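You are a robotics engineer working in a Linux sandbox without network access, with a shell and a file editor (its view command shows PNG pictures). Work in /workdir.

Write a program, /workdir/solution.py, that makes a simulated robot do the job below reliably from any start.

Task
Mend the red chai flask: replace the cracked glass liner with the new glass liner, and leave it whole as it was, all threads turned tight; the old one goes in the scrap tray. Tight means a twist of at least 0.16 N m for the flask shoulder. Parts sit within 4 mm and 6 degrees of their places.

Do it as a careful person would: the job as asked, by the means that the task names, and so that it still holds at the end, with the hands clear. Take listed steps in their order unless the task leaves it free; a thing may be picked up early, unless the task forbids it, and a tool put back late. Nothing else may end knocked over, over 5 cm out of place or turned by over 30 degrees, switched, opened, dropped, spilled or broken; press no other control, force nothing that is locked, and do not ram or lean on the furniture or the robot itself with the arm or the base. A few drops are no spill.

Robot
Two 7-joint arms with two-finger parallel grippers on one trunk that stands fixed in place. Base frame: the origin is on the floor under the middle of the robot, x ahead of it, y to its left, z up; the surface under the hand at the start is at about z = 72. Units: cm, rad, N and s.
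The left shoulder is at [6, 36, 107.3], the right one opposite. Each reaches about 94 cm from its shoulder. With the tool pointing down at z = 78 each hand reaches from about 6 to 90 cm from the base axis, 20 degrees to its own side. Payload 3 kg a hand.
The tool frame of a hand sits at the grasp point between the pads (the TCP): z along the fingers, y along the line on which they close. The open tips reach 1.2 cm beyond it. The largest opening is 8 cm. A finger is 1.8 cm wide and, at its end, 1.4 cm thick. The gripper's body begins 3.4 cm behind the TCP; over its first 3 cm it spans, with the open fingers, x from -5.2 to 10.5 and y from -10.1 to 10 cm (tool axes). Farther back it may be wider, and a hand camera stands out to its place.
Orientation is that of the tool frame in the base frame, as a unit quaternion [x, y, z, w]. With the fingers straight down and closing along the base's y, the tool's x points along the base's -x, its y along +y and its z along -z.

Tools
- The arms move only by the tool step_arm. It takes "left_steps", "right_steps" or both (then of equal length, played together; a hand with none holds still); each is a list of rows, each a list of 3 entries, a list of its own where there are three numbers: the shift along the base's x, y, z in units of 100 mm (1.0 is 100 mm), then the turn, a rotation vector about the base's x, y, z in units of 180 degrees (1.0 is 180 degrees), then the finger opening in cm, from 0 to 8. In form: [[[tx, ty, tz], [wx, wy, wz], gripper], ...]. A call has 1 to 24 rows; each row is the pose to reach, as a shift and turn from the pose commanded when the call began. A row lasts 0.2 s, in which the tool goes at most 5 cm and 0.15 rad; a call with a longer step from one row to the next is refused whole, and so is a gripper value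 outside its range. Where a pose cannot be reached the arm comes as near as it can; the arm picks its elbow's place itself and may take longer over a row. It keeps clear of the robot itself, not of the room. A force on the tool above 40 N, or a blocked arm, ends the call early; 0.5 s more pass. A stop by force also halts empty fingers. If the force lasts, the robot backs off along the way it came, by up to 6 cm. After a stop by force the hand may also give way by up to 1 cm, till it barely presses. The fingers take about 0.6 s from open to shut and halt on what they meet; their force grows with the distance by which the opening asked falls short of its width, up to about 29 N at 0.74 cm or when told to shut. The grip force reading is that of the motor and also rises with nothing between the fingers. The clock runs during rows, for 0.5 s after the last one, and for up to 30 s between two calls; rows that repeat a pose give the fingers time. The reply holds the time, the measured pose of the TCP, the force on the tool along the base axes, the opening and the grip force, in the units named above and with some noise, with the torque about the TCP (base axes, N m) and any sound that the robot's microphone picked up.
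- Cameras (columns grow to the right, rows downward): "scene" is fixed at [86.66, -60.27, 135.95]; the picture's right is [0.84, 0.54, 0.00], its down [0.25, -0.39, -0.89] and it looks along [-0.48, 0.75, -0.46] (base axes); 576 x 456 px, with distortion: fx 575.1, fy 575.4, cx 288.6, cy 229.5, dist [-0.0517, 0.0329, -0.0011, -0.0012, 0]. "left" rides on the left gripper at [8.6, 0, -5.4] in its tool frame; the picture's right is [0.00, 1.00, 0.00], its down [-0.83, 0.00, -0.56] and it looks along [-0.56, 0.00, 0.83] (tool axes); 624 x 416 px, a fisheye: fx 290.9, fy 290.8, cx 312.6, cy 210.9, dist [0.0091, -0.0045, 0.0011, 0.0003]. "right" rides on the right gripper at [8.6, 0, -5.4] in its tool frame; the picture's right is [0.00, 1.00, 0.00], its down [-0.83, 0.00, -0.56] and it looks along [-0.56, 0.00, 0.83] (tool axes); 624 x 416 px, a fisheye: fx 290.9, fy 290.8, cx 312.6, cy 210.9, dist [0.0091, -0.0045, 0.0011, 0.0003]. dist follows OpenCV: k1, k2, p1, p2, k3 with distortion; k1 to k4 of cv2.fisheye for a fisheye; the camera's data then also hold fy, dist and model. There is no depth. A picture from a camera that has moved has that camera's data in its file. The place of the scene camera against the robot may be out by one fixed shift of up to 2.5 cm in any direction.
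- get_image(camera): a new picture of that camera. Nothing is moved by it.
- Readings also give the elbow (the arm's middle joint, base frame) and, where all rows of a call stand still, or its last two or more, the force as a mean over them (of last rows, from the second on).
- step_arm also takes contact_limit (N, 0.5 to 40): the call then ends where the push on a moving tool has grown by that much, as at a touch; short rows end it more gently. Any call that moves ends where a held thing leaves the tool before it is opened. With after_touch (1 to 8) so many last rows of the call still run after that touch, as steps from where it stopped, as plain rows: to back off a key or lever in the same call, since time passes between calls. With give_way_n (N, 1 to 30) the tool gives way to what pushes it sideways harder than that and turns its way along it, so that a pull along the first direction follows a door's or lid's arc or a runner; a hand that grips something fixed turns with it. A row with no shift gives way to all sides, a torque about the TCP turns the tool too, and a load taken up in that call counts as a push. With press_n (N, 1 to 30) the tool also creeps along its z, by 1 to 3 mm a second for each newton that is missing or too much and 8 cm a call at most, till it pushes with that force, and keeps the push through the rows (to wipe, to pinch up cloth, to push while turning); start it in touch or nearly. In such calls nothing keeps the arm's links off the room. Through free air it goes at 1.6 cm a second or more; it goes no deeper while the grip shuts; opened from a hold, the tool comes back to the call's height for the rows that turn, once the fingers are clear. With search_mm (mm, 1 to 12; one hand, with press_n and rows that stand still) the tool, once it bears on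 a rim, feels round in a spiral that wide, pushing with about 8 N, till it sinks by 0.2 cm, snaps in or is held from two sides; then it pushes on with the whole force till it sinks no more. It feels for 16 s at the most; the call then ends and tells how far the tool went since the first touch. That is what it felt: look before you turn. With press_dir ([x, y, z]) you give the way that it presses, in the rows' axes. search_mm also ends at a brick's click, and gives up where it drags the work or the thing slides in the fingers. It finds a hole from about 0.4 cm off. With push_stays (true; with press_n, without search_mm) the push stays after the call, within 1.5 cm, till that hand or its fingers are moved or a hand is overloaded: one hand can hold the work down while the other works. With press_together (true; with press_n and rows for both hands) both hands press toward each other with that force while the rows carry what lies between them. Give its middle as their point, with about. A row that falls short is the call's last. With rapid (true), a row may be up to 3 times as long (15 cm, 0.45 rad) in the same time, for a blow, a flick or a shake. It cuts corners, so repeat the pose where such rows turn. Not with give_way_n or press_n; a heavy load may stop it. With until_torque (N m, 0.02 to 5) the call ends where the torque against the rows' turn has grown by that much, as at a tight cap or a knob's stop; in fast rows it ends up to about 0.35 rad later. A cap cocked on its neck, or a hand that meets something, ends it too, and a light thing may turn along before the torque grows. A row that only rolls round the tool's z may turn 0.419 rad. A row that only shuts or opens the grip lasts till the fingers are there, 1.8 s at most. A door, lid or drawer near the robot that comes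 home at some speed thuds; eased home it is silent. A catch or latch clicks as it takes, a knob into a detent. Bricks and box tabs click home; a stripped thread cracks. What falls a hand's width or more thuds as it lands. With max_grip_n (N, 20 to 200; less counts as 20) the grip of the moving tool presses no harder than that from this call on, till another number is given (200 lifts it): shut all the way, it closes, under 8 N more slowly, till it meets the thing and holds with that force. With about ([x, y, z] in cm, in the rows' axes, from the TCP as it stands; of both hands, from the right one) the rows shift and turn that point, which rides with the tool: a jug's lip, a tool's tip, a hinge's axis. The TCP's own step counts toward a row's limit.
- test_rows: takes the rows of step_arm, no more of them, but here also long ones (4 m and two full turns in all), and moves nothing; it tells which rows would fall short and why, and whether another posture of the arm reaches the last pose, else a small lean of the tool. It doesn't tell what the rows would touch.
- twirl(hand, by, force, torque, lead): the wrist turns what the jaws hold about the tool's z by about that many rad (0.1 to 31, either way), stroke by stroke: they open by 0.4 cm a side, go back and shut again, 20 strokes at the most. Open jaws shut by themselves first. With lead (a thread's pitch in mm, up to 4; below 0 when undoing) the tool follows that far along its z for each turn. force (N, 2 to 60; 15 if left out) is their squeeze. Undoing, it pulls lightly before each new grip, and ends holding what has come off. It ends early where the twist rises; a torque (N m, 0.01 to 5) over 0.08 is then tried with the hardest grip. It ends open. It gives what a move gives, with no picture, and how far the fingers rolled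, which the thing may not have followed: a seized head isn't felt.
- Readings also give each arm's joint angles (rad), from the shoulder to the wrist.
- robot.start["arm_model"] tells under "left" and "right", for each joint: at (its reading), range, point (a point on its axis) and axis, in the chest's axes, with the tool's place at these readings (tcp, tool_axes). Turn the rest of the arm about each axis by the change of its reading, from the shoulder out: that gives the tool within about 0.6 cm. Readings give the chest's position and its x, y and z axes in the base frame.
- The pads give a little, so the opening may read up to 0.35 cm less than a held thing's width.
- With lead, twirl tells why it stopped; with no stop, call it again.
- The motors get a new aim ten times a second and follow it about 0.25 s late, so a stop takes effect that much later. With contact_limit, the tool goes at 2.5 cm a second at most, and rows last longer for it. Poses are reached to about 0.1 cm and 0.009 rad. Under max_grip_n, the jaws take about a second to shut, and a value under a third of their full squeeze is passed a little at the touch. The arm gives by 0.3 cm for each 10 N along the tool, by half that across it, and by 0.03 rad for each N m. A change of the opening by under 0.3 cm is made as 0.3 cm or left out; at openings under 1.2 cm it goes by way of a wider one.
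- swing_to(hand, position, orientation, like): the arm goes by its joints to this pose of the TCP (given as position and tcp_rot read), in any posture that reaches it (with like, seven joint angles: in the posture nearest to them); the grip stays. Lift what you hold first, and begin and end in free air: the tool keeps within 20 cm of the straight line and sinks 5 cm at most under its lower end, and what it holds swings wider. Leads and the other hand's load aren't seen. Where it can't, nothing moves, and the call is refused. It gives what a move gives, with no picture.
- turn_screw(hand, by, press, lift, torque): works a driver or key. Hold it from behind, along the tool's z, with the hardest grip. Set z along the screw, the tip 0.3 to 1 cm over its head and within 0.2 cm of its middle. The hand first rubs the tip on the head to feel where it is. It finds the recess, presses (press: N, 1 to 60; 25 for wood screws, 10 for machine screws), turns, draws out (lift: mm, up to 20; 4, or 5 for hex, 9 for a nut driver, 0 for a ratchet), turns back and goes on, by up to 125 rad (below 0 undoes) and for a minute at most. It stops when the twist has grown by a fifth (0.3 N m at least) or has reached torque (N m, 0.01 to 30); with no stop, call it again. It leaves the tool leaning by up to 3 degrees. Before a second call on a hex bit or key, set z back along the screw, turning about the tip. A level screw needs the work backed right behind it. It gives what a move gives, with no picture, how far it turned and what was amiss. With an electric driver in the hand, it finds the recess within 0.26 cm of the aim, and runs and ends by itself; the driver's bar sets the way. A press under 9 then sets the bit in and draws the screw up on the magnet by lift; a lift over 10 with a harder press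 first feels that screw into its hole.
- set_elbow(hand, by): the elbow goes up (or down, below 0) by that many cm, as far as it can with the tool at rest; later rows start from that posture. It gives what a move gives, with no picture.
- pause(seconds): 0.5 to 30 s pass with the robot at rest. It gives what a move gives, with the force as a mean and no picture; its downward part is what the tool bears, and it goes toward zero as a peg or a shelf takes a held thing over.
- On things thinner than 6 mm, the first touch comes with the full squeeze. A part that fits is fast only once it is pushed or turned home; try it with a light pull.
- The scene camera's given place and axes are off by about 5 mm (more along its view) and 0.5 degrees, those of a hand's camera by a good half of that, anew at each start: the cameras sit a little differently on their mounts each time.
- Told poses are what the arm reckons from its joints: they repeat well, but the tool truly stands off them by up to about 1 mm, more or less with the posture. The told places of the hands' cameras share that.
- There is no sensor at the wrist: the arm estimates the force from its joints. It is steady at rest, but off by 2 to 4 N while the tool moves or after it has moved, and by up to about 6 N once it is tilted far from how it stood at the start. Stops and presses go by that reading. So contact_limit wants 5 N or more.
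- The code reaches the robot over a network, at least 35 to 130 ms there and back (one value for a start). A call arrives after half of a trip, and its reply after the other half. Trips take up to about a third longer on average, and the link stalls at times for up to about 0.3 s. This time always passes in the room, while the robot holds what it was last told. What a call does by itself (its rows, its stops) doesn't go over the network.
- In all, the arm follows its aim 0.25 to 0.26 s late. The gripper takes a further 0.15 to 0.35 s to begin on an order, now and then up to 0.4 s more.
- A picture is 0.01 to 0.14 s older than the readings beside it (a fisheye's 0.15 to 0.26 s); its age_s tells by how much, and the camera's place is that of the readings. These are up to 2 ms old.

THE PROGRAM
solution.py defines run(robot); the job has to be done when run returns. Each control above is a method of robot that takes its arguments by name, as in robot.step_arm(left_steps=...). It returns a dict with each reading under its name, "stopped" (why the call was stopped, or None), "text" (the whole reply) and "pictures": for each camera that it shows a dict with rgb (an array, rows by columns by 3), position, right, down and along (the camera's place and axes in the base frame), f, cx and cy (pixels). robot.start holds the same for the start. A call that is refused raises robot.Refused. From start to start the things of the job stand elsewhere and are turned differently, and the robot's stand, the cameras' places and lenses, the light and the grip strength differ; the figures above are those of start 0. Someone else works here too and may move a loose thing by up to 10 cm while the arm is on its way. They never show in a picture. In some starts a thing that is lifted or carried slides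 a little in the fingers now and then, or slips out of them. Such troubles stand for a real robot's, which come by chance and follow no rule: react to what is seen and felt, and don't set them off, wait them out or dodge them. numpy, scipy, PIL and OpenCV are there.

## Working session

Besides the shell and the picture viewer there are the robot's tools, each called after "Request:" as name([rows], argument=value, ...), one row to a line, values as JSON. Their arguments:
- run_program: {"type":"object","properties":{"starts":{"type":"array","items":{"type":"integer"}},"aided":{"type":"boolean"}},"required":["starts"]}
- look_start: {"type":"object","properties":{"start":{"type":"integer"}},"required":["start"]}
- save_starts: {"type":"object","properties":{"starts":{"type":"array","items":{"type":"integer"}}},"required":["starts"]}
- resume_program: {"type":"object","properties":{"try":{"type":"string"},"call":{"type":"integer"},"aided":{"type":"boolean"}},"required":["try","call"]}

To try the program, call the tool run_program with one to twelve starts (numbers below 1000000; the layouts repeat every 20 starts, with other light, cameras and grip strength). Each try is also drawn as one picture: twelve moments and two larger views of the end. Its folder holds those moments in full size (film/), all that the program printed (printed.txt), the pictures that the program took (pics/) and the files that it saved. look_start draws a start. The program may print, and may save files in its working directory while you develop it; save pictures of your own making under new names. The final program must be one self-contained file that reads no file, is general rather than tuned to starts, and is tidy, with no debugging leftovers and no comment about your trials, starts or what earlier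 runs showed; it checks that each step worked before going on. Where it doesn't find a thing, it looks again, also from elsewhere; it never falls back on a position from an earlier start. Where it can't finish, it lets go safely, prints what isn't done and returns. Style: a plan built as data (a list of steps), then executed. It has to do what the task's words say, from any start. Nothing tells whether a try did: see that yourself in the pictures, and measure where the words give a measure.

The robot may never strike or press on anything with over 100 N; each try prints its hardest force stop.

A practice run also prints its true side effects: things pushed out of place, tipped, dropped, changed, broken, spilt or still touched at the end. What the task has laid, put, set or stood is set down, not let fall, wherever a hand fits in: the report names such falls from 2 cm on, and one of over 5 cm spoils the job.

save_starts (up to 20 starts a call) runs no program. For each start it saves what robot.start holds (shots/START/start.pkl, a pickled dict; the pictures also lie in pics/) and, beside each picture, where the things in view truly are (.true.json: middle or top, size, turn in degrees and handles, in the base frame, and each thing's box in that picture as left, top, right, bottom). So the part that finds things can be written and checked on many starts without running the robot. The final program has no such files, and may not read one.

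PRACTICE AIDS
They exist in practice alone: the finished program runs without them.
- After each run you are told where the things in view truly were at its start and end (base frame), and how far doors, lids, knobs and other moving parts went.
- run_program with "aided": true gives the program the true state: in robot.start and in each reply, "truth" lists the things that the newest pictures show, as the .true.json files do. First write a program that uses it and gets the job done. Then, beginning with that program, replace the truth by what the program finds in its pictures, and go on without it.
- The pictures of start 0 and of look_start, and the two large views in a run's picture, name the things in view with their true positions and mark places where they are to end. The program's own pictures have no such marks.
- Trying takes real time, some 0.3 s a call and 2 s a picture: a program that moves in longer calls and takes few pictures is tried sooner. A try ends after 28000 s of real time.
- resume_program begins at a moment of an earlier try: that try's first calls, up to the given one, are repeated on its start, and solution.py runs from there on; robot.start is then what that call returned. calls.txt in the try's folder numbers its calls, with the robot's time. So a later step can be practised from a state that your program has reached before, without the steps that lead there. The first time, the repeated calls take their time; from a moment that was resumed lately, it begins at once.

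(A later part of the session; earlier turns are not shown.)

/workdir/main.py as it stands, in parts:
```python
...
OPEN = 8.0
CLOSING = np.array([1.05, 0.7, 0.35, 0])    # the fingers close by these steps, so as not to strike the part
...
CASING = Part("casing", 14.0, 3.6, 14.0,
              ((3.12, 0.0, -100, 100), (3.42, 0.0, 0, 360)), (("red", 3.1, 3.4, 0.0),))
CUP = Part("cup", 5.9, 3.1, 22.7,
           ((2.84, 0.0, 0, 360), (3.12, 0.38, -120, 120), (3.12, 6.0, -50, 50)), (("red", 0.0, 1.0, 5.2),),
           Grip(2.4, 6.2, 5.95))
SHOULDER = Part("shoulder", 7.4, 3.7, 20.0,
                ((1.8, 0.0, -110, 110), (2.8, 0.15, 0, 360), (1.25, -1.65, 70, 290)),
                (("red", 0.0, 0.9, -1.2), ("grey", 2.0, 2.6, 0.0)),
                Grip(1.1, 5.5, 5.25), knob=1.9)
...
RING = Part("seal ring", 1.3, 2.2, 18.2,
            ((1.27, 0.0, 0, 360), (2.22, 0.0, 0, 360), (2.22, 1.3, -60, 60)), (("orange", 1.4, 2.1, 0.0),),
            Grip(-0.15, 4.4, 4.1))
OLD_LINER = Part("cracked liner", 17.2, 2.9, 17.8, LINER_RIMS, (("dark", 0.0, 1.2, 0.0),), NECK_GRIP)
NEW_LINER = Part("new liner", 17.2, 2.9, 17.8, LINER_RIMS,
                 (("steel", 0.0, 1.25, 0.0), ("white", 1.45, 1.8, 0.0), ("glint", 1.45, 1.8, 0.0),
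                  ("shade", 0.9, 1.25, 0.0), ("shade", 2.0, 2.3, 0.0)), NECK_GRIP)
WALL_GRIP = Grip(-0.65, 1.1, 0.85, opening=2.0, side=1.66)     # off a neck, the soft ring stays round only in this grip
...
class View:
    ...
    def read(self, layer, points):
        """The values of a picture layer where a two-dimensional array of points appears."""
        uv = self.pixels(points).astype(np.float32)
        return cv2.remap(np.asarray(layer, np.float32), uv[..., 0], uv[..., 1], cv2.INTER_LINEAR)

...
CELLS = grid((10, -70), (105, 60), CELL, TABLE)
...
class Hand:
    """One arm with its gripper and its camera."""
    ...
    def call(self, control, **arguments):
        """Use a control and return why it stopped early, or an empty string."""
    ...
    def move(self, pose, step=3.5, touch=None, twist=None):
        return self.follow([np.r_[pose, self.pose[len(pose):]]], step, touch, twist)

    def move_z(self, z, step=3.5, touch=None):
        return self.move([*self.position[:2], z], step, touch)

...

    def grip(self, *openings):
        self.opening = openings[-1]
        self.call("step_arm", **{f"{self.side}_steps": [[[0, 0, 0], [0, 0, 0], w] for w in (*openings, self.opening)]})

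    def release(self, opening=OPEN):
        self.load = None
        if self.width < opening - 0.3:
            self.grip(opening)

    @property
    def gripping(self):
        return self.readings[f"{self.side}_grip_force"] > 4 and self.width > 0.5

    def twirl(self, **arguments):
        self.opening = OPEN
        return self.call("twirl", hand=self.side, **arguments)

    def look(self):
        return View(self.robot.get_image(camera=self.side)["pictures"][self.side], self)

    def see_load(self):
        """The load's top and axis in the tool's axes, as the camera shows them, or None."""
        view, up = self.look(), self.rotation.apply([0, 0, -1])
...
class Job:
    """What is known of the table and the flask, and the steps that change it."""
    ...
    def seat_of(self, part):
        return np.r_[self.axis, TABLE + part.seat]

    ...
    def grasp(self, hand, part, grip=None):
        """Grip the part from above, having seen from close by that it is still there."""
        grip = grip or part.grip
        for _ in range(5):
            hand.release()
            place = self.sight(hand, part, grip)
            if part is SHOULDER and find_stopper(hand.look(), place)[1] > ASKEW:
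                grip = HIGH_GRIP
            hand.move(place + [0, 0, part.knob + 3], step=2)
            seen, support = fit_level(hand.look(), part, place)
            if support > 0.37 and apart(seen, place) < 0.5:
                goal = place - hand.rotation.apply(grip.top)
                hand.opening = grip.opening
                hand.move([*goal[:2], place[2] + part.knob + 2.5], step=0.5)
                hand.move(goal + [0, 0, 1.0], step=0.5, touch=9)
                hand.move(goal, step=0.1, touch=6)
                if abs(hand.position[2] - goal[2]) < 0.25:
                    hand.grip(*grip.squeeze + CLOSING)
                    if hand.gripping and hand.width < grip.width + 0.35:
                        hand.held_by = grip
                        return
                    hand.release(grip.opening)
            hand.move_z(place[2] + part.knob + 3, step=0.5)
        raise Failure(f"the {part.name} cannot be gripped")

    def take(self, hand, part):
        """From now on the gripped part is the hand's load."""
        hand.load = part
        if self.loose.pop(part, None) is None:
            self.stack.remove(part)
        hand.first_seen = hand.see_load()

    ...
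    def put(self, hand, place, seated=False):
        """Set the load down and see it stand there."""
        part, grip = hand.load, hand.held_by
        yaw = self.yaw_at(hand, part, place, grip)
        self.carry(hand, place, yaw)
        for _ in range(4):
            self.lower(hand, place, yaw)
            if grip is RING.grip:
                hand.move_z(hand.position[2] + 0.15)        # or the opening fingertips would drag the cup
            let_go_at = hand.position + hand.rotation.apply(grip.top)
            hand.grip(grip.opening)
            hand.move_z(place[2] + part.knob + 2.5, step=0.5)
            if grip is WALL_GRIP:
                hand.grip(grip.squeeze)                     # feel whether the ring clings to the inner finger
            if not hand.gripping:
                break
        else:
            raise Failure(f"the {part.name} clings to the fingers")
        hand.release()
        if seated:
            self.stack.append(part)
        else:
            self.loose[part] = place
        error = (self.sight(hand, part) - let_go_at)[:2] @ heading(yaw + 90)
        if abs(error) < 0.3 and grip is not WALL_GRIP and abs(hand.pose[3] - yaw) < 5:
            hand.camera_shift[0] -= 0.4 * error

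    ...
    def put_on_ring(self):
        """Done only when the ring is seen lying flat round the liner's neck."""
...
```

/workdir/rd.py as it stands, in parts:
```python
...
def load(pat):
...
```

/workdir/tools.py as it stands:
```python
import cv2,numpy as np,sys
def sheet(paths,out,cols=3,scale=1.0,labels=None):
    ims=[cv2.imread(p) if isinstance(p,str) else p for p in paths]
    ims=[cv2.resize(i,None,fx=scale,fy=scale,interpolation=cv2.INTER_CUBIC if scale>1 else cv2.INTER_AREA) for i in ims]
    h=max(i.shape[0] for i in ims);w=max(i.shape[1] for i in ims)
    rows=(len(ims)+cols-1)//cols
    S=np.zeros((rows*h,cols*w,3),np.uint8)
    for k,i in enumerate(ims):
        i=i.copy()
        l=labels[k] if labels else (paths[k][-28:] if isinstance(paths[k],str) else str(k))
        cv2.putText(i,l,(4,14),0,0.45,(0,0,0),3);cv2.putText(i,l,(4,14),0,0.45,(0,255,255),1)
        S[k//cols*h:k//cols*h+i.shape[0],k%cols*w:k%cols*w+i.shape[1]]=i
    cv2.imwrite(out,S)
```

Request:
run_program(starts=[109,110,112,113,114,115,116,117,118,119,120,123])

```text
start 109: the program ran to its end; ended at 831 s after 412 calls; force stops 0; side effects: none; picture: runs/057_start109/film.png
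truly, at the start (base frame, cm): new glass liner middle [58.2, -10.8, 80.6], turned -161.0 degrees; flask shoulder middle [59.5, 3.0, 88.3], turned -90.0 degrees; red flask cup middle [59.5, 3.0, 91.8], turned -90.0 degrees; scrap top [53.9, 20.4, 72.4], turned -86.0 degrees; scrap tray middle [53.9, 20.4, 73.7], turned -86.0 degrees; flask casing middle [59.5, 1.0, 79.0], turned -90.0 degrees
truly, at the end (base frame, cm): flask shoulder middle [59.6, 2.9, 88.3], turned -75.0 degrees; red flask cup middle [59.6, 2.9, 91.8], turned -100.0 degrees; cracked glass liner middle [54.5, 20.3, 81.0], turned -88.0 degrees; scrap top [53.9, 20.4, 72.4], turned -86.0 degrees; scrap tray middle [53.9, 20.4, 73.7], turned -86.0 degrees
truly, parts that move: kitchen scale tare button slides from 0 (shut) to 2 (open) mm: -0 at the start, -0 to -0 on the way, -0 at the end; left table drawer slides from 0 (shut) to 320 (open) mm: 0 at the start, 0 to 0 on the way, 0 at the end
The flask is mended.

start 110: the program ran to its end; ended at 827 s after 437 calls; force stops 0; side effects: none; picture: runs/057_start110/film.png
truly, at the start (base frame, cm): new glass liner middle [36.7, -15.9, 80.6], turned 157.0 degrees; flask shoulder middle [44.5, 3.0, 88.3], turned -90.0 degrees; red flask cup middle [44.5, 3.0, 91.8], turned -90.0 degrees; scrap top [41.0, 16.9, 72.4], turned -72.0 degrees; ladle middle [71.0, 5.0, 76.4], turned 180.0 degrees; flask casing middle [44.5, 1.0, 79.0], turned -90.0 degrees; kitchen scale tare button middle [58.9, -26.0, 73.9], slid to -0.0 (shut 0.0, open 0.2); scrap tray middle [41.0, 16.9, 73.7], turned -72.0 degrees
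truly, at the end (base frame, cm): flask shoulder middle [44.8, 2.9, 88.3], turned -77.0 degrees; red flask cup middle [44.8, 2.9, 91.8], turned -91.0 degrees; cracked glass liner middle [41.4, 17.1, 81.0], turned -89.0 degrees; scrap top [41.0, 16.9, 72.4], turned -72.0 degrees; groundnut bowl middle [62.5, -40.0, 75.4], turned 180.0 degrees; kitchen scale tare button middle [58.9, -26.0, 73.9], slid to -0.0 (shut 0.0, open 0.2); scrap tray middle [41.0, 16.9, 73.7], turned -72.0 degrees; milk jug middle [61.5, -56.5, 77.0], turned -80.0 degrees; kitchen scale middle [67.5, -20.5, 72.9], turned -90.0 degrees
truly, parts that move: kitchen scale tare button slides from 0 (shut) to 2 (open) mm: -0 at the start, -0 to -0 on the way, -0 at the end
The flask is mended.

start 112: the program ran to its end; ended at 789 s after 402 calls; force stops 0; side effects: none; picture: runs/057_start112/film.png
truly, at the start (base frame, cm): new glass liner middle [43.4, -11.1, 80.6], turned -52.0 degrees; flask shoulder middle [54.5, 8.0, 88.3], turned -90.0 degrees; red flask cup middle [54.5, 8.0, 91.8], turned -90.0 degrees; scrap top [54.1, 23.5, 72.4], turned -81.0 degrees; flask casing middle [54.5, 6.0, 79.0], turned -90.0 degrees; scrap tray middle [54.1, 23.5, 73.7], turned -81.0 degrees; kitchen scale tare button middle [68.9, -21.0, 73.9], slid to -0.0 (shut 0.0, open 0.2); kitchen scale middle [77.5, -15.5, 72.9], turned -90.0 degrees
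truly, at the end (base frame, cm): flask shoulder middle [54.8, 7.9, 88.3], turned -48.0 degrees; red flask cup middle [54.8, 7.9, 91.8], turned -88.0 degrees; cracked glass liner middle [54.3, 23.6, 81.0], turned -90.0 degrees; scrap top [54.1, 23.5, 72.4], turned -81.0 degrees; scrap tray middle [54.1, 23.5, 73.7], turned -81.0 degrees; flask casing middle [54.7, 5.9, 79.0], turned -91.0 degrees; groundnut bowl middle [72.5, -35.0, 75.4], turned 180.0 degrees; milk jug middle [71.5, -51.5, 77.0], turned -80.0 degrees; kitchen scale tare button middle [68.9, -21.0, 73.9], slid to -0.0 (shut 0.0, open 0.2)
truly, parts that move: kitchen scale tare button slides from 0 (shut) to 2 (open) mm: -0 at the start, -0 to -0 on the way, -0 at the end; left table drawer slides from 0 (shut) to 320 (open) mm: 0 at the start, 0 to 0 on the way, 0 at the end
The flask is mended.

start 113: the program ran to its end; ended at 562 s after 293 calls; force stops 0; side effects: cf seal is still touched; picture: runs/057_start113/film.png
truly, at the start (base frame, cm): new glass liner middle [39.1, -7.3, 80.6], turned 124.0 degrees; flask shoulder middle [49.5, 3.0, 88.3], turned -90.0 degrees; red flask cup middle [49.5, 3.0, 91.8], turned -90.0 degrees; scrap top [44.3, 18.0, 72.4], turned -86.0 degrees; flask casing middle [49.5, 1.0, 79.0], turned -90.0 degrees; scrap tray middle [44.3, 18.0, 73.7], turned -86.0 degrees; kitchen scale tare button middle [63.9, -26.0, 73.9], slid to -0.0 (shut 0.0, open 0.2); kitchen scale middle [72.5, -20.5, 72.9], turned -90.0 degrees; ladle middle [76.0, 5.0, 76.4], turned 180.0 degrees
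truly, at the end (base frame, cm): new glass liner middle [49.6, 3.2, 81.2], turned 110.0 degrees; seal ring middle [43.9, 30.8, 106.6], turned -94.0 degrees; flask stopper middle [78.9, 19.9, 79.6], turned -76.0 degrees; flask shoulder middle [78.9, 19.9, 75.7], turned -76.0 degrees; red flask cup middle [67.1, 17.0, 74.9], turned -178.0 degrees; cracked glass liner middle [44.9, 17.9, 81.0], turned -90.0 degrees; scrap top [44.3, 18.0, 72.4], turned -86.0 degrees; scrap tray middle [44.3, 18.0, 73.7], turned -86.0 degrees; kitchen scale tare button middle [63.9, -26.0, 73.9], slid to -0.0 (shut 0.0, open 0.2); groundnut bowl middle [67.5, -40.0, 75.4], turned 180.0 degrees; milk jug middle [66.5, -56.5, 77.0], turned -80.0 degrees
truly, parts that move: kitchen scale tare button slides from 0 (shut) to 2 (open) mm: -0 at the start, -0 to -0 on the way, -0 at the end
Stopped, as the seal ring is not in sight. Not done: put the seal ring back; screw the shoulder on tight; push the cup on; let go of the flask; check the work and take the hands away.

start 114: the program ran to its end; ended at 784 s after 393 calls; force stops 0; side effects: none; picture: runs/057_start114/film.png
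truly, at the start (base frame, cm): new glass liner middle [59.2, -19.6, 80.6], turned -51.0 degrees; flask shoulder middle [54.5, 3.0, 88.3], turned -90.0 degrees; red flask cup middle [54.5, 3.0, 91.8], turned -90.0 degrees; scrap top [56.5, 19.2, 72.4], turned -80.0 degrees; scrap tray middle [56.5, 19.2, 73.7], turned -80.0 degrees; flask casing middle [54.5, 1.0, 79.0], turned -90.0 degrees; kitchen scale tare button middle [68.9, -26.0, 73.9], slid to -0.0 (shut 0.0, open 0.2)
truly, at the end (base frame, cm): flask shoulder middle [54.6, 2.9, 88.3], turned -78.0 degrees; red flask cup middle [54.6, 2.9, 91.8], turned -89.0 degrees; cracked glass liner middle [56.7, 19.2, 81.0], turned -89.0 degrees; scrap top [56.5, 19.2, 72.4], turned -80.0 degrees; scrap tray middle [56.5, 19.2, 73.7], turned -80.0 degrees; kitchen scale tare button middle [68.9, -26.0, 73.9], slid to -0.0 (shut 0.0, open 0.2); groundnut bowl middle [72.5, -40.0, 75.4], turned 180.0 degrees
truly, parts that move: kitchen scale tare button slides from 0 (shut) to 2 (open) mm: -0 at the start, -0 to -0 on the way, -0 at the end; left table drawer slides from 0 (shut) to 320 (open) mm: 0 at the start, 0 to 0 on the way, 0 at the end
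The flask is mended.

start 115: the program ran to its end; ended at 764 s after 383 calls; force stops 0; side effects: none; picture: runs/057_start115/film.png
truly, at the start (base frame, cm): new glass liner middle [42.3, 9.3, 80.6], turned 93.0 degrees; flask shoulder middle [54.5, 13.0, 88.3], turned -90.0 degrees; red flask cup middle [54.5, 13.0, 91.8], turned -90.0 degrees; scrap top [49.4, 27.6, 72.4], turned -76.0 degrees; flask casing middle [54.5, 11.0, 79.0], turned -90.0 degrees
truly, at the end (base frame, cm): flask shoulder middle [54.8, 12.9, 88.3], turned -77.0 degrees; red flask cup middle [54.8, 12.9, 91.8], turned -87.0 degrees; cracked glass liner middle [49.9, 27.9, 81.0], turned -91.0 degrees; scrap top [49.4, 27.6, 72.4], turned -76.0 degrees; scrap tray middle [49.4, 27.6, 73.7], turned -76.0 degrees; flask casing middle [54.8, 10.9, 79.0], turned -90.0 degrees; milk jug middle [71.5, -46.5, 77.0], turned -80.0 degrees; groundnut bowl middle [72.5, -30.0, 75.4], turned 180.0 degrees
truly, parts that move: kitchen scale tare button slides from 0 (shut) to 2 (open) mm: -0 at the start, -0 to -0 on the way, -0 at the end
The flask is mended.

start 116: the program ran to its end; ended at 825 s after 443 calls; force stops 0; side effects: none; picture: runs/057_start116/film.png
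truly, at the start (base frame, cm): new glass liner middle [44.0, -21.8, 80.6], turned -77.0 degrees; flask shoulder middle [44.5, 3.0, 88.3], turned -90.0 degrees; red flask cup middle [44.5, 3.0, 91.8], turned -90.0 degrees; scrap top [46.6, 18.8, 72.4], turned -95.0 degrees; kitchen scale tare button middle [58.9, -26.0, 73.9], slid to -0.0 (shut 0.0, open 0.2); flask casing middle [44.5, 1.0, 79.0], turned -90.0 degrees; kitchen scale middle [67.5, -20.5, 72.9], turned -90.0 degrees; serving spoon middle [71.0, -5.0, 73.1], turned 180.0 degrees; groundnut bowl middle [62.5, -40.0, 75.4], turned 180.0 degrees
truly, at the end (base frame, cm): flask shoulder middle [44.8, 2.9, 88.3], turned -84.0 degrees; red flask cup middle [44.8, 2.9, 91.8], turned -93.0 degrees; cracked glass liner middle [46.5, 18.9, 81.0], turned -89.0 degrees; groundnut bowl middle [62.5, -40.0, 75.4], turned 180.0 degrees; kitchen scale tare button middle [58.9, -26.0, 73.9], slid to -0.0 (shut 0.0, open 0.2); scrap tray middle [46.6, 18.8, 73.7], turned -95.0 degrees; milk jug middle [61.5, -56.5, 77.0], turned -80.0 degrees; kitchen scale middle [67.5, -20.5, 72.9], turned -90.0 degrees
truly, parts that move: kitchen scale tare button slides from 0 (shut) to 2 (open) mm: -0 at the start, -0 to -0 on the way, -0 at the end
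Trying again, as the new liner slipped out of the fingers.
The flask is mended.

start 117: the program ran to its end; ended at 786 s after 413 calls; force stops 0; side effects: none; picture: runs/057_start117/film.png
truly, at the start (base frame, cm): new glass liner middle [36.3, -7.6, 80.6], turned 82.0 degrees; flask shoulder middle [44.5, 13.0, 88.3], turned -90.0 degrees; red flask cup middle [44.5, 13.0, 91.8], turned -90.0 degrees; scrap top [49.5, 31.6, 72.4], turned -88.0 degrees; kitchen scale tare button middle [58.9, -16.0, 73.9], slid to -0.0 (shut 0.0, open 0.2); kitchen scale middle [67.5, -10.5, 72.9], turned -90.0 degrees; groundnut bowl middle [62.5, -30.0, 75.4], turned 180.0 degrees; flask casing middle [44.5, 11.0, 79.0], turned -90.0 degrees; scrap tray middle [49.5, 31.6, 73.7], turned -88.0 degrees; serving spoon middle [71.0, 5.0, 73.1], turned 180.0 degrees
truly, at the end (base frame, cm): flask shoulder middle [44.8, 13.0, 88.3], turned -80.0 degrees; red flask cup middle [44.8, 13.0, 91.8], turned -87.0 degrees; cracked glass liner middle [49.5, 31.6, 81.0], turned -90.0 degrees; scrap top [49.5, 31.6, 72.4], turned -88.0 degrees; scrap tray middle [49.5, 31.6, 73.7], turned -88.0 degrees; milk jug middle [61.5, -46.5, 77.0], turned -80.0 degrees; groundnut bowl middle [62.5, -30.0, 75.4], turned 180.0 degrees; flask casing middle [44.7, 11.0, 79.0], turned -93.0 degrees; kitchen scale tare button middle [58.9, -16.0, 73.9], slid to -0.0 (shut 0.0, open 0.2); ladle middle [71.0, 15.0, 76.4], turned 180.0 degrees
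truly, parts that move: kitchen scale tare button slides from 0 (shut) to 2 (open) mm: -0 at the start, -0 to -0 on the way, -0 at the end; left table drawer slides from 0 (shut) to 320 (open) mm: 0 at the start, 0 to 0 on the way, 0 at the end; right table drawer slides from 0 (shut) to 320 (open) mm: -0 at the start, -0 to -0 on the way, -0 at the end
The flask is mended.

start 118: the program ran to its end; ended at 771 s after 396 calls; force stops 0; side effects: cf cup on the floor; picture: runs/057_start118/film.png
truly, at the start (base frame, cm): new glass liner middle [54.2, -11.8, 80.6], turned 155.0 degrees; flask shoulder middle [54.5, 3.0, 88.3], turned -90.0 degrees; red flask cup middle [54.5, 3.0, 91.8], turned -90.0 degrees; scrap top [55.9, 18.5, 72.4], turned -99.0 degrees; scrap tray middle [55.9, 18.5, 73.7], turned -99.0 degrees; flask casing middle [54.5, 1.0, 79.0], turned -90.0 degrees
truly, at the end (base frame, cm): flask stopper middle [54.7, 2.9, 92.3], turned -81.0 degrees; flask shoulder middle [54.7, 2.9, 88.3], turned -81.0 degrees; cracked glass liner middle [56.0, 18.3, 81.0], turned -89.0 degrees; scrap top [55.9, 18.5, 72.4], turned -99.0 degrees; scrap tray middle [55.9, 18.5, 73.7], turned -99.0 degrees; kitchen scale tare button middle [68.9, -26.0, 73.9], slid to -0.0 (shut 0.0, open 0.2); groundnut bowl middle [72.5, -40.0, 75.4], turned 180.0 degrees
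truly, parts that move: kitchen scale tare button slides from 0 (shut) to 2 (open) mm: -0 at the start, -0 to -0 on the way, -0 at the end; left table drawer slides from 0 (shut) to 320 (open) mm: 0 at the start, 0 to 0 on the way, 0 at the end
Trying again, as the cup slipped out of the fingers.
Stopped, as the cup has fallen and does not stand upright anywhere near. Not done: push the cup on; let go of the flask; check the work and take the hands away.

start 119: the program ran to its end; ended at 774 s after 415 calls; force stops 0; side effects: none; picture: runs/057_start119/film.png
truly, at the start (base frame, cm): new glass liner middle [41.5, -10.2, 80.6], turned -127.0 degrees; flask shoulder middle [44.5, 8.0, 88.3], turned -90.0 degrees; red flask cup middle [44.5, 8.0, 91.8], turned -90.0 degrees; scrap top [39.6, 24.6, 72.4], turned -100.0 degrees; kitchen scale middle [67.5, -15.5, 72.9], turned -90.0 degrees; kitchen scale tare button middle [58.9, -21.0, 73.9], slid to -0.0 (shut 0.0, open 0.2); serving spoon middle [71.0, 0.0, 73.1], turned 180.0 degrees; pestle middle [82.5, -17.0, 73.9], turned -85.0 degrees; ladle middle [71.0, 10.0, 76.4], turned 180.0 degrees; utensil crock middle [95.0, -3.0, 80.0], turned 180.0 degrees; groundnut bowl middle [62.5, -35.0, 75.4], turned 180.0 degrees
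truly, at the end (base frame, cm): flask shoulder middle [44.7, 7.9, 88.3], turned -77.0 degrees; red flask cup middle [44.7, 7.9, 91.8], turned -86.0 degrees; cracked glass liner middle [40.2, 24.7, 81.0], turned -90.0 degrees; scrap top [39.6, 24.6, 72.4], turned -100.0 degrees; scrap tray middle [39.6, 24.6, 73.7], turned -100.0 degrees; groundnut bowl middle [62.5, -35.0, 75.4], turned 180.0 degrees; milk jug middle [61.5, -51.5, 77.0], turned -80.0 degrees; kitchen scale tare button middle [58.9, -21.0, 73.9], slid to -0.0 (shut 0.0, open 0.2); flask casing middle [44.6, 5.9, 79.0], turned -92.0 degrees
truly, parts that move: kitchen scale tare button slides from 0 (shut) to 2 (open) mm: -0 at the start, -0 to -0 on the way, -0 at the end
The flask is mended.

start 120: the program ran to its end; ended at 766 s after 405 calls; force stops 0; side effects: none; picture: runs/057_start120/film.png
truly, at the start (base frame, cm): new glass liner middle [49.0, -12.8, 80.6], turned -1.0 degrees; flask shoulder middle [59.5, 3.0, 88.3], turned -90.0 degrees; red flask cup middle [59.5, 3.0, 91.8], turned -90.0 degrees; scrap top [64.1, 17.0, 72.4], turned -94.0 degrees
truly, at the end (base frame, cm): flask shoulder middle [59.0, 2.9, 88.3], turned -72.0 degrees; red flask cup middle [59.0, 2.9, 91.8], turned -85.0 degrees; cracked glass liner middle [64.6, 17.2, 81.0], turned -85.0 degrees; scrap top [64.1, 17.0, 72.4], turned -94.0 degrees; scrap tray middle [64.1, 17.0, 73.7], turned -94.0 degrees
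truly, parts that move: kitchen scale tare button slides from 0 (shut) to 2 (open) mm: -0 at the start, -0 to -0 on the way, -0 at the end; left table drawer slides from 0 (shut) to 320 (open) mm: 0 at the start, 0 to 0 on the way, 0 at the end
The flask is mended.

start 123: the program ran to its end; ended at 790 s after 408 calls; force stops 0; side effects: none; picture: runs/057_start123/film.png
truly, at the start (base frame, cm): new glass liner middle [61.6, -7.9, 80.6], turned -165.0 degrees; flask shoulder middle [59.5, 8.0, 88.3], turned -90.0 degrees; red flask cup middle [59.5, 8.0, 91.8], turned -90.0 degrees; scrap top [55.8, 18.8, 72.4], turned -89.0 degrees; scrap tray middle [55.8, 18.8, 73.7], turned -89.0 degrees; flask casing middle [59.5, 6.0, 79.0], turned -90.0 degrees
truly, at the end (base frame, cm): flask shoulder middle [59.0, 7.7, 88.3], turned -26.0 degrees; red flask cup middle [59.0, 7.7, 91.8], turned -86.0 degrees; cracked glass liner middle [55.8, 18.5, 81.0], turned -90.0 degrees; scrap top [55.8, 18.8, 72.4], turned -89.0 degrees; scrap tray middle [55.8, 18.8, 73.7], turned -89.0 degrees; flask casing middle [59.1, 5.7, 79.0], turned -86.0 degrees
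truly, parts that move: kitchen scale tare button slides from 0 (shut) to 2 (open) mm: -0 at the start, -0 to -0 on the way, -0 at the end
The flask is mended.
```

```bash
cd /workdir; cat > calls.py <<'E'
import glob,sys,json
import numpy as np
def pics(d):
    calls=[l.split() for l in open(d+'/calls.txt') if l[0].isdigit()]
    gi=[int(c[0]) for c in calls if c[-1]=='get_image']
    ps=sorted((p for p in glob.glob(d+'/pics/*.png') if '/000_' not in p))
    return dict(zip(gi,ps)),calls
if __name__=='__main__':
    d=glob.glob('runs/'+sys.argv[1]+'*')[0]; P,calls=pics(d); t0=0; out=[]
    for c in calls:
        n=int(c[0]); t=float(c[1])
        if int(sys.argv[2])<=n<=int(sys.argv[3]):
            if n in P:
                j=json.load(open(P[n][:-3]+'json')); out.append(f"\n{n} IMG {P[n].split('/')[-1][:-4]} cam{np.round(j['position'],1).tolist()}")
            else: out.append(f"{n}:{c[-1][:5]} {t-t0:.1f}s")
        t0=t
    print(' '.join(out))
E
python calls.py 057_start113 240 293; python calls.py 057_start118 345 380
```

```text
240:step_ 1.7s 241:step_ 5.4s 242:step_ 5.4s 243:step_ 3.0s 244:step_ 4.2s 245:step_ 1.5s 246:step_ 2.2s 247:step_ 1.2s 
248 IMG 285_right cam[40.9, 3.1, 103.7] 
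249 IMG 286_right cam[40.9, 3.1, 103.7] 250:step_ 1.4s 251:step_ 4.9s 252:step_ 8.7s 253:step_ 2.9s 254:step_ 1.0s 
255 IMG 293_left cam[41.2, 3.1, 103.6] 256:step_ 3.2s 257:step_ 1.6s 
258 IMG 296_left cam[41.1, 3.1, 103.6] 
259 IMG 297_left cam[41.1, 3.1, 103.6] 260:step_ 1.2s 261:step_ 4.0s 262:step_ 1.7s 
263 IMG 301_left cam[69.3, 25.2, 93.0] 264:step_ 1.5s 
265 IMG 303_left cam[69.5, 25.2, 87.7] 266:step_ 1.7s 267:step_ 1.3s 268:step_ 3.0s 269:step_ 2.5s 270:step_ 1.3s 271:step_ 1.8s 272:step_ 1.6s 273:step_ 1.2s 
274 IMG 313_left cam[69.4, 25.2, 93.0] 275:step_ 1.8s 276:step_ 2.4s 
277 IMG 316_left cam[73.6, 23.1, 104.9] 278:step_ 2.5s 
279 IMG 318_left cam[73.6, 10.7, 106.0] 280:step_ 3.9s 
281 IMG 320_left cam[72.5, 25.2, 107.0] 282:step_ 2.5s 
283 IMG 322_left cam[73.6, 23.1, 108.0] 284:step_ 2.5s 
285 IMG 324_left cam[73.6, 10.7, 108.9] 286:step_ 5.5s 287:step_ 1.9s 288:step_ 1.4s 289:step_ 1.6s 290:step_ 5.4s 291:step_ 1.1s 292:step_ 1.6s 293:step_ 2.6s
345:step_ 2.2s 346:twirl 51.4s 347:twirl 12.9s 348:step_ 1.2s 349:step_ 1.4s 350:step_ 4.6s 
351 IMG 393_left cam[45.7, 2.8, 105.7] 
352 IMG 394_left cam[45.7, 2.8, 105.7] 
353 IMG 395_left cam[45.7, 2.8, 105.7] 
354 IMG 396_left cam[45.7, 2.8, 105.7] 355:step_ 2.6s 356:step_ 1.8s 
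357 IMG 399_left cam[69.0, 22.0, 91.7] 358:step_ 1.6s 
359 IMG 401_left cam[69.0, 22.2, 86.4] 360:step_ 1.3s 361:step_ 2.3s 362:step_ 3.0s 363:step_ 2.0s 
364 IMG 407_left cam[69.1, 22.2, 80.9] 365:step_ 2.4s 366:step_ 1.3s 367:step_ 1.2s 368:step_ 1.4s 369:step_ 1.4s 370:step_ 1.2s 371:step_ 1.8s 372:step_ 1.3s 
373 IMG 416_left cam[63.7, 16.0, 107.4] 374:step_ 3.4s 
375 IMG 418_left cam[72.3, 24.7, 107.4] 376:step_ 3.9s 377:step_ 0.8s 378:step_ 1.9s 
379 IMG 422_left cam[63.7, 28.2, 107.4] 380:step_ 3.4s
```

```bash
cd /workdir; python - <<'E'
from tools import sheet
import cv2
d='runs/057_start113/pics/'
ims=[cv2.imread(d+n+'_left.png')[100:416,130:500] for n in ('301','303','313','316')]
e='runs/057_start118/pics/'
ims+=[cv2.imread(e+n+'_left.png')[100:416,130:500] for n in ('407','416')]
sheet(ims,'tmp/a.png',cols=3,scale=1.15,labels=['113 263','113 265','113 274','113 277','118 364','118 373'])
E
```

```text
(no output)
```

View /workdir/tmp/a.png

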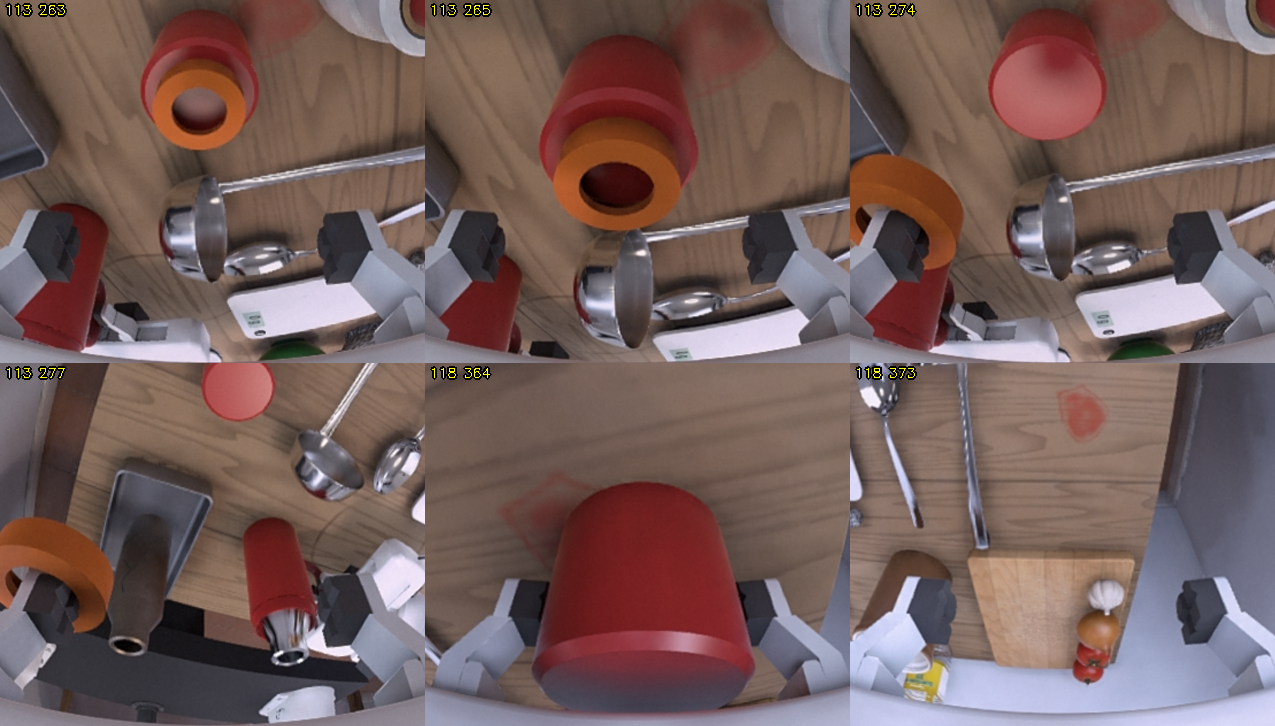

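```bash
cd /workdir; cat > x.py <<'E'
def run(robot):
    s = robot.start
    print([l for l in s['text'].split('\n') if l.startswith(('left_pos','left_ft','left_grip','stop','heard'))])
    rep = robot.get_image(camera='left')
    print([(x['name'], x['centre'], x['tilt'], x['foot_top_z']) for x in rep['truth'] if 'cup' in x['name'] or 'ring' in x['name']])
E
cat main.py x.py > solution.py
```

```text
(no output)
```

Request:
resume_program(try="057_start113", call=269, aided=true)

```text
start 113: the program ran to its end; ended at 519 s after 1 calls; force stops 0; side effects: cf seal is still touched; cf casing is still touched; picture: runs/058_start113/film.png
truly, at the start (base frame, cm): new glass liner middle [39.1, -7.3, 80.6], turned 124.0 degrees; flask shoulder middle [49.5, 3.0, 88.3], turned -90.0 degrees; red flask cup middle [49.5, 3.0, 91.8], turned -90.0 degrees; scrap top [44.3, 18.0, 72.4], turned -86.0 degrees; flask casing middle [49.5, 1.0, 79.0], turned -90.0 degrees; scrap tray middle [44.3, 18.0, 73.7], turned -86.0 degrees; kitchen scale tare button middle [63.9, -26.0, 73.9], slid to -0.0 (shut 0.0, open 0.2); kitchen scale middle [72.5, -20.5, 72.9], turned -90.0 degrees; ladle middle [76.0, 5.0, 76.4], turned 180.0 degrees
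truly, at the end (base frame, cm): new glass liner middle [49.6, 3.2, 81.2], turned 110.0 degrees; seal ring middle [67.2, 16.9, 78.6], turned 162.0 degrees; flask stopper middle [78.9, 19.9, 79.6], turned -76.0 degrees; flask shoulder middle [78.9, 19.9, 75.7], turned -76.0 degrees; red flask cup middle [67.1, 17.0, 74.9], turned -178.0 degrees; cracked glass liner middle [44.9, 17.9, 81.0], turned -90.0 degrees; scrap top [44.3, 18.0, 72.4], turned -86.0 degrees; flask casing middle [49.7, 1.0, 79.0], turned -87.0 degrees; ladle middle [76.0, 5.0, 76.4], turned 180.0 degrees; serving spoon middle [76.0, -5.0, 73.1], turned 180.0 degrees; scrap tray middle [44.3, 18.0, 73.7], turned -86.0 degrees; kitchen scale middle [72.5, -20.5, 72.9], turned -90.0 degrees; garlic bulb middle [99.0, 23.0, 76.8], turned -171.0 degrees; onion middle [107.0, 22.5, 78.1], turned 117.0 degrees; utensil crock middle [100.0, -8.0, 80.0], turned 180.0 degrees; pestle middle [87.5, -22.0, 73.9], turned -85.0 degrees
truly, parts that move: kitchen scale tare button slides from 0 (shut) to 2 (open) mm: -0 at the start, -0 to -0 on the way, -0 at the end
['left_position: [68.79, 16.53, 79.92]', 'left_ft_force: [-0.7, 0.2, 1.2]', 'left_gripper_width: 1.48', 'left_grip_force: 0.0']
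[('seal ring', [67.2, 16.9, 78.6], 0, [77.9, 79.2]), ('red flask cup', [67.1, 17.0, 74.9], 0, [72.0, 77.9])]
```

```bash
cd /workdir; cat > x.py <<'E'
def run(robot):
    readings = dict(robot.start)
    hand = Hand(robot, readings, 'left')
    def t(tag): print(tag, readings['time_s'], hand.width, readings['left_grip_force'])
    t('start')
    hand.call('pause', seconds=0.5); t('pause')
    hand.call('pause', seconds=0.5); t('pause')
    hand.grip(0.85); t('again')
    for k in range(8):
        hand.grip(2.0); t('open')
        hand.grip(*0.85 + CLOSING); t('  close')
    for k in range(6):
        hand.grip(2.0); t('open')
        hand.grip(0.85); t('  close direct')
E
cat main.py x.py > solution.py; grep -h "put_on_ring/fetch/grasp" runs/040*/log.txt | awk '{ if ($9+0<2.3 && $9+0>0) print }' | grep -v contact | awk '{print $2,$8,$9,$10}' | tr '\n' ';'
```

```text
509.1 w 1.96 0.0;514.9 w 1.1 12.0;513.6 w 2.04 0.1;520.2 w 1.09 13.5;476.1 w 1.96 0.1;482.0 w 1.1 11.6;451.7 w 1.98 0.1;457.6 w 1.12 12.1;508.3 w 2.03 0.1;514.4 w 1.09 18.7;523.2 w 2.05 0.0;529.1 w 1.08 16.5;496.6 w 1.96 0.1;504.0 w 1.07 20.0;516.8 w 1.96 0.1;523.6 w 1.1 15.8;522.1 w 1.96 0.0;528.5 w 1.05 17.5;490.2 w 1.97 0.0;496.3 w 1.11 16.6;505.3 w 1.98 0.0;511.4 w 1.12 15.8;506.8 w 2.04 0.2;513.2 w 1.12 16.3;
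```

Request:
resume_program(try="057_start113", call=269)

```text
start 113: the program ran to its end; ended at 562 s after 31 calls; force stops 0; side effects: cf seal is still touched; cf casing is still touched; picture: runs/059_start113/film.png
truly, at the start (base frame, cm): new glass liner middle [39.1, -7.3, 80.6], turned 124.0 degrees; flask shoulder middle [49.5, 3.0, 88.3], turned -90.0 degrees; red flask cup middle [49.5, 3.0, 91.8], turned -90.0 degrees; scrap top [44.3, 18.0, 72.4], turned -86.0 degrees; flask casing middle [49.5, 1.0, 79.0], turned -90.0 degrees; scrap tray middle [44.3, 18.0, 73.7], turned -86.0 degrees; kitchen scale tare button middle [63.9, -26.0, 73.9], slid to -0.0 (shut 0.0, open 0.2); kitchen scale middle [72.5, -20.5, 72.9], turned -90.0 degrees; ladle middle [76.0, 5.0, 76.4], turned 180.0 degrees
truly, at the end (base frame, cm): new glass liner middle [49.6, 3.2, 81.2], turned 110.0 degrees; seal ring middle [67.2, 16.9, 78.6], turned 162.0 degrees; flask stopper middle [78.9, 19.9, 79.6], turned -76.0 degrees; flask shoulder middle [78.9, 19.9, 75.7], turned -76.0 degrees; red flask cup middle [68.0, 16.7, 74.9], turned -179.0 degrees; cracked glass liner middle [44.9, 17.9, 81.0], turned -90.0 degrees; scrap top [44.3, 18.0, 72.4], turned -86.0 degrees; flask casing middle [49.7, 1.0, 79.0], turned -87.0 degrees; ladle middle [76.0, 5.0, 76.4], turned 180.0 degrees; serving spoon middle [76.0, -5.0, 73.1], turned 180.0 degrees; scrap tray middle [44.3, 18.0, 73.7], turned -86.0 degrees; kitchen scale middle [72.5, -20.5, 72.9], turned -90.0 degrees; garlic bulb middle [99.0, 23.0, 76.8], turned -171.0 degrees; onion middle [107.0, 22.5, 78.1], turned 117.0 degrees; utensil crock middle [100.0, -8.0, 80.0], turned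 180.0 degrees; pestle middle [87.5, -22.0, 73.9], turned -85.0 degrees
truly, parts that move: kitchen scale tare button slides from 0 (shut) to 2 (open) mm: -0 at the start, -0 to -0 on the way, -0 at the end
start 518.9 1.48 0.0
pause 519.9 1.1 14.4
pause 521.0 1.1 15.1
again 522.0 1.1 14.4
open 523.3 2.0 0.1
  close 525.3 1.1 14.5
open 526.5 2.0 0.0
  close 528.2 1.1 13.0
open 529.6 2.0 0.0
  close 531.6 1.1 14.2
open 532.8 2.0 0.2
  close 534.7 1.1 13.3
open 535.9 2.0 0.0
  close 537.9 1.1 13.5
open 539.0 2.0 0.0
  close 541.0 1.1 13.2
open 542.4 2.0 0.1
  close 544.1 1.1 13.8
open 545.5 2.0 0.1
  close 547.3 1.1 12.7
open 548.5 2.0 0.1
  close direct 549.8 1.1 13.7
open 551.2 2.0 0.0
  close direct 552.4 1.1 13.2
open 553.8 2.0 0.1
  close direct 555.1 1.1 13.1
open 556.3 2.0 0.1
  close direct 557.5 1.1 13.7
open 558.6 2.0 0.0
  close direct 559.8 1.1 13.3
open 561.0 2.0 0.0
  close direct 562.4 1.1 13.7
```

```bash
cd /workdir; cat runs/059*/printed.txt | tr '\n' ';'
```

```text
start 518.9 1.48 0.0;pause 519.9 1.1 14.4;pause 521.0 1.1 15.1;again 522.0 1.1 14.4;open 523.3 2.0 0.1;  close 525.3 1.1 14.5;open 526.5 2.0 0.0;  close 528.2 1.1 13.0;open 529.6 2.0 0.0;  close 531.6 1.1 14.2;open 532.8 2.0 0.2;  close 534.7 1.1 13.3;open 535.9 2.0 0.0;  close 537.9 1.1 13.5;open 539.0 2.0 0.0;  close 541.0 1.1 13.2;open 542.4 2.0 0.1;  close 544.1 1.1 13.8;open 545.5 2.0 0.1;  close 547.3 1.1 12.7;open 548.5 2.0 0.1;  close direct 549.8 1.1 13.7;open 551.2 2.0 0.0;  close direct 552.4 1.1 13.2;open 553.8 2.0 0.1;  close direct 555.1 1.1 13.1;open 556.3 2.0 0.1;  close direct 557.5 1.1 13.7;open 558.6 2.0 0.0;  close direct 559.8 1.1 13.3;open 561.0 2.0 0.0;  close direct 562.4 1.1 13.7;
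```

```bash
cd /workdir; python - <<'E'
s=open('main.py').read()
def rep(a,b):
    global s
    assert s.count(a)==1,(s.count(a),a)
    s=s.replace(a,b)
rep('''    def grip(self, *openings):
        self.opening = openings[-1]
        self.call("step_arm", **{f"{self.side}_steps": [[[0, 0, 0], [0, 0, 0], w] for w in (*openings, self.opening)]})

    def release(self, opening=OPEN):
        self.load = None
        if self.width < opening - 0.3:
            self.grip(opening)
''','''    def grip(self, *openings):
        """Take the fingers through these openings, and wait until they have arrived or bear on something."""
        self.opening = openings[-1]
        self.call("step_arm", **{f"{self.side}_steps": [[[0, 0, 0], [0, 0, 0], w] for w in (*openings, self.opening)]})
        for _ in range(3):
            if self.gripping or abs(self.width - self.opening) < 0.15:
                break
            self.call("pause", seconds=0.5)

    def release(self):
        self.load = None
        if self.width < OPEN - 0.3:
            self.grip(OPEN)

    def withdraw(self, z):
        """Open the fingers and rise to z. False if the ring has clung to the inner finger and is now held again."""
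        self.grip(self.held_by.opening)
        self.move_z(z, step=0.5)
        if self.held_by is WALL_GRIP:
            self.grip(WALL_GRIP.squeeze)
        return not self.gripping
''')
rep('''                hand.opening = grip.opening
                hand.move([*goal[:2], place[2] + part.knob + 2.5], step=0.5)
''','''                hand.held_by, hand.opening = grip, grip.opening
                hand.move([*goal[:2], place[2] + part.knob + 2.5], step=0.5)
''')
rep('''                    if hand.gripping and hand.width < grip.width + 0.35:
                        hand.held_by = grip
                        return
                    hand.release(grip.opening)
            hand.move_z(place[2] + part.knob + 3, step=0.5)
''','''                    if hand.gripping and hand.width < grip.width + 0.35:
                        return
                if not hand.withdraw(place[2] + part.knob + 3):
                    return
''')
rep('''            hand.grip(grip.opening)
            hand.move_z(place[2] + part.knob + 2.5, step=0.5)
            if grip is WALL_GRIP:
                hand.grip(grip.squeeze)                     # feel whether the ring clings to the inner finger
            if not hand.gripping:
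                break
''','''            if hand.withdraw(place[2] + part.knob + 2.5):
                break
''')
open('main.py','w').write(s)
E
grep -n "release(" main.py | grep -v "release()"; awk 'length>120' main.py
cat > x.py <<'E'
def run(robot):
    job = Job(robot); hand = job.left
    def t(tag):
        rep = robot.get_image(camera='left')
        print(tag, np.round(hand.pose, 2), hand.width, hand.readings['left_grip_force'],
              [(x['name'], x['centre'], x['tilt']) for x in rep['truth'] if 'ring' in x['name'] or 'cup' in x['name'] or 'new' in x['name']])
    hand.held_by = WALL_GRIP
    free = hand.withdraw(82.2); t(f'withdraw {free}')
    job.axis, job.handle, job.held = np.array([49.6, 3.1]), -88.0, True
    job.tray = (np.array([44.3, 18.0, 75.5]), -86); job.table = np.ones(CELLS.shape[:2], bool); job.clutter = ~job.table
    job.stack = [CASING, NEW_LINER]
    job.loose = {CUP: np.array([67.1, 17.0, 77.9]), SHOULDER: np.array([78.9, 19.9, 79.4]), OLD_LINER: np.array([44.9, 17.9, 89.6]), RING: np.array([67.1, 17.0, 79.2])}
    if not free:
        job.take(hand, RING); print(hand.first_seen)
        job.put(hand, job.seat_of(RING), seated=True); t('put')
    job.put_on_ring(); t('done')
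E
cat main.py x.py > solution.py
```

```text
493:    def release(self):
```

Request:
resume_program(try="057_start113", call=269, aided=true)

```text
start 113: the program ran to its end; ended at 555 s after 32 calls; force stops 0; side effects: cf casing is still touched; picture: runs/060_start113/film.png
truly, at the start (base frame, cm): new glass liner middle [39.1, -7.3, 80.6], turned 124.0 degrees; flask shoulder middle [49.5, 3.0, 88.3], turned -90.0 degrees; red flask cup middle [49.5, 3.0, 91.8], turned -90.0 degrees; scrap top [44.3, 18.0, 72.4], turned -86.0 degrees; flask casing middle [49.5, 1.0, 79.0], turned -90.0 degrees; scrap tray middle [44.3, 18.0, 73.7], turned -86.0 degrees; kitchen scale tare button middle [63.9, -26.0, 73.9], slid to -0.0 (shut 0.0, open 0.2); kitchen scale middle [72.5, -20.5, 72.9], turned -90.0 degrees; ladle middle [76.0, 5.0, 76.4], turned 180.0 degrees
truly, at the end (base frame, cm): new glass liner middle [49.6, 3.1, 81.2], turned 109.0 degrees; seal ring middle [49.6, 3.2, 89.6], turned -96.0 degrees; flask stopper middle [78.9, 19.9, 79.6], turned -76.0 degrees; flask shoulder middle [78.9, 19.9, 75.7], turned -76.0 degrees; red flask cup middle [67.1, 17.0, 74.9], turned -178.0 degrees; cracked glass liner middle [44.9, 17.9, 81.0], turned -90.0 degrees; scrap top [44.3, 18.0, 72.4], turned -86.0 degrees; flask casing middle [49.7, 1.0, 79.0], turned -87.0 degrees; ladle middle [76.0, 5.0, 76.4], turned 180.0 degrees; serving spoon middle [76.0, -5.0, 73.1], turned 180.0 degrees; scrap tray middle [44.3, 18.0, 73.7], turned -86.0 degrees; kitchen scale middle [72.5, -20.5, 72.9], turned -90.0 degrees; groundnut bowl middle [67.5, -40.0, 75.4], turned 180.0 degrees; pestle middle [87.5, -22.0, 73.9], turned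 -85.0 degrees
truly, parts that move: kitchen scale tare button slides from 0 (shut) to 2 (open) mm: -0 at the start, -0 to -0 on the way, -0 at the end
withdraw False [  68.79   16.52   82.17 -104.7    89.86] 1.08 12.4 [('new glass liner', [49.6, 3.2, 81.2], 0), ('seal ring', [67.2, 16.9, 80.8], 0), ('red flask cup', [67.1, 17.0, 74.9], 0)]
[[ 4.67554677e-01 -2.02036540e+00  5.55051542e-01]
 [ 1.87570653e-18 -6.32041048e-19 -1.00000000e+00]]
put [49.59  3.1  98.51  1.95 90.23] 7.99 0.1 [('new glass liner', [49.6, 3.1, 81.2], 0), ('seal ring', [49.6, 3.2, 89.6], 0), ('red flask cup', [67.1, 17.0, 74.9], 0)]
done [49.34  2.74 94.23  1.95 89.77] 7.99 0.1 [('new glass liner', [49.6, 3.1, 81.2], 0), ('seal ring', [49.6, 3.2, 89.6], 0), ('red flask cup', [67.1, 17.0, 74.9], 0)]
```

```bash
cd /workdir; cp main.py solution.py; cp main.py tmp/main_061.py
```

```text
(no output)
```

Request:
run_program(starts=[121])

```text
start 121: the program ran to its end; ended at 790 s after 403 calls; force stops 0; side effects: none; picture: runs/061_start121/film.png
truly, at the start (base frame, cm): new glass liner middle [54.7, -10.5, 80.6], turned -158.0 degrees; flask shoulder middle [49.5, 3.0, 88.3], turned -90.0 degrees; red flask cup middle [49.5, 3.0, 91.8], turned -90.0 degrees; scrap top [43.6, 20.7, 72.4], turned -91.0 degrees; kitchen scale tare button middle [63.9, -26.0, 73.9], slid to -0.0 (shut 0.0, open 0.2); scrap tray middle [43.6, 20.7, 73.7], turned -91.0 degrees; kitchen scale middle [72.5, -20.5, 72.9], turned -90.0 degrees; serving spoon middle [76.0, -5.0, 73.1], turned 180.0 degrees; flask casing middle [49.5, 1.0, 79.0], turned -90.0 degrees; ladle middle [76.0, 5.0, 76.4], turned 180.0 degrees; groundnut bowl middle [67.5, -40.0, 75.4], turned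 180.0 degrees
truly, at the end (base frame, cm): flask shoulder middle [49.9, 2.8, 88.3], turned -80.0 degrees; red flask cup middle [49.9, 2.8, 91.8], turned -89.0 degrees; cracked glass liner middle [43.8, 20.7, 81.0], turned -91.0 degrees; scrap top [43.6, 20.7, 72.4], turned -91.0 degrees; scrap tray middle [43.6, 20.7, 73.7], turned -91.0 degrees; kitchen scale tare button middle [63.9, -26.0, 73.9], slid to -0.0 (shut 0.0, open 0.2); groundnut bowl middle [67.5, -40.0, 75.4], turned 180.0 degrees; milk jug middle [66.5, -56.5, 77.0], turned -80.0 degrees
truly, parts that move: kitchen scale tare button slides from 0 (shut) to 2 (open) mm: -0 at the start, -0 to -0 on the way, -0 at the end
The flask is mended.
```

```bash
cd /workdir; grep -c pause runs/061_start121/calls.txt; grep pause runs/061_start121/calls.txt | tr '\n' ';'
```

```text
0
```

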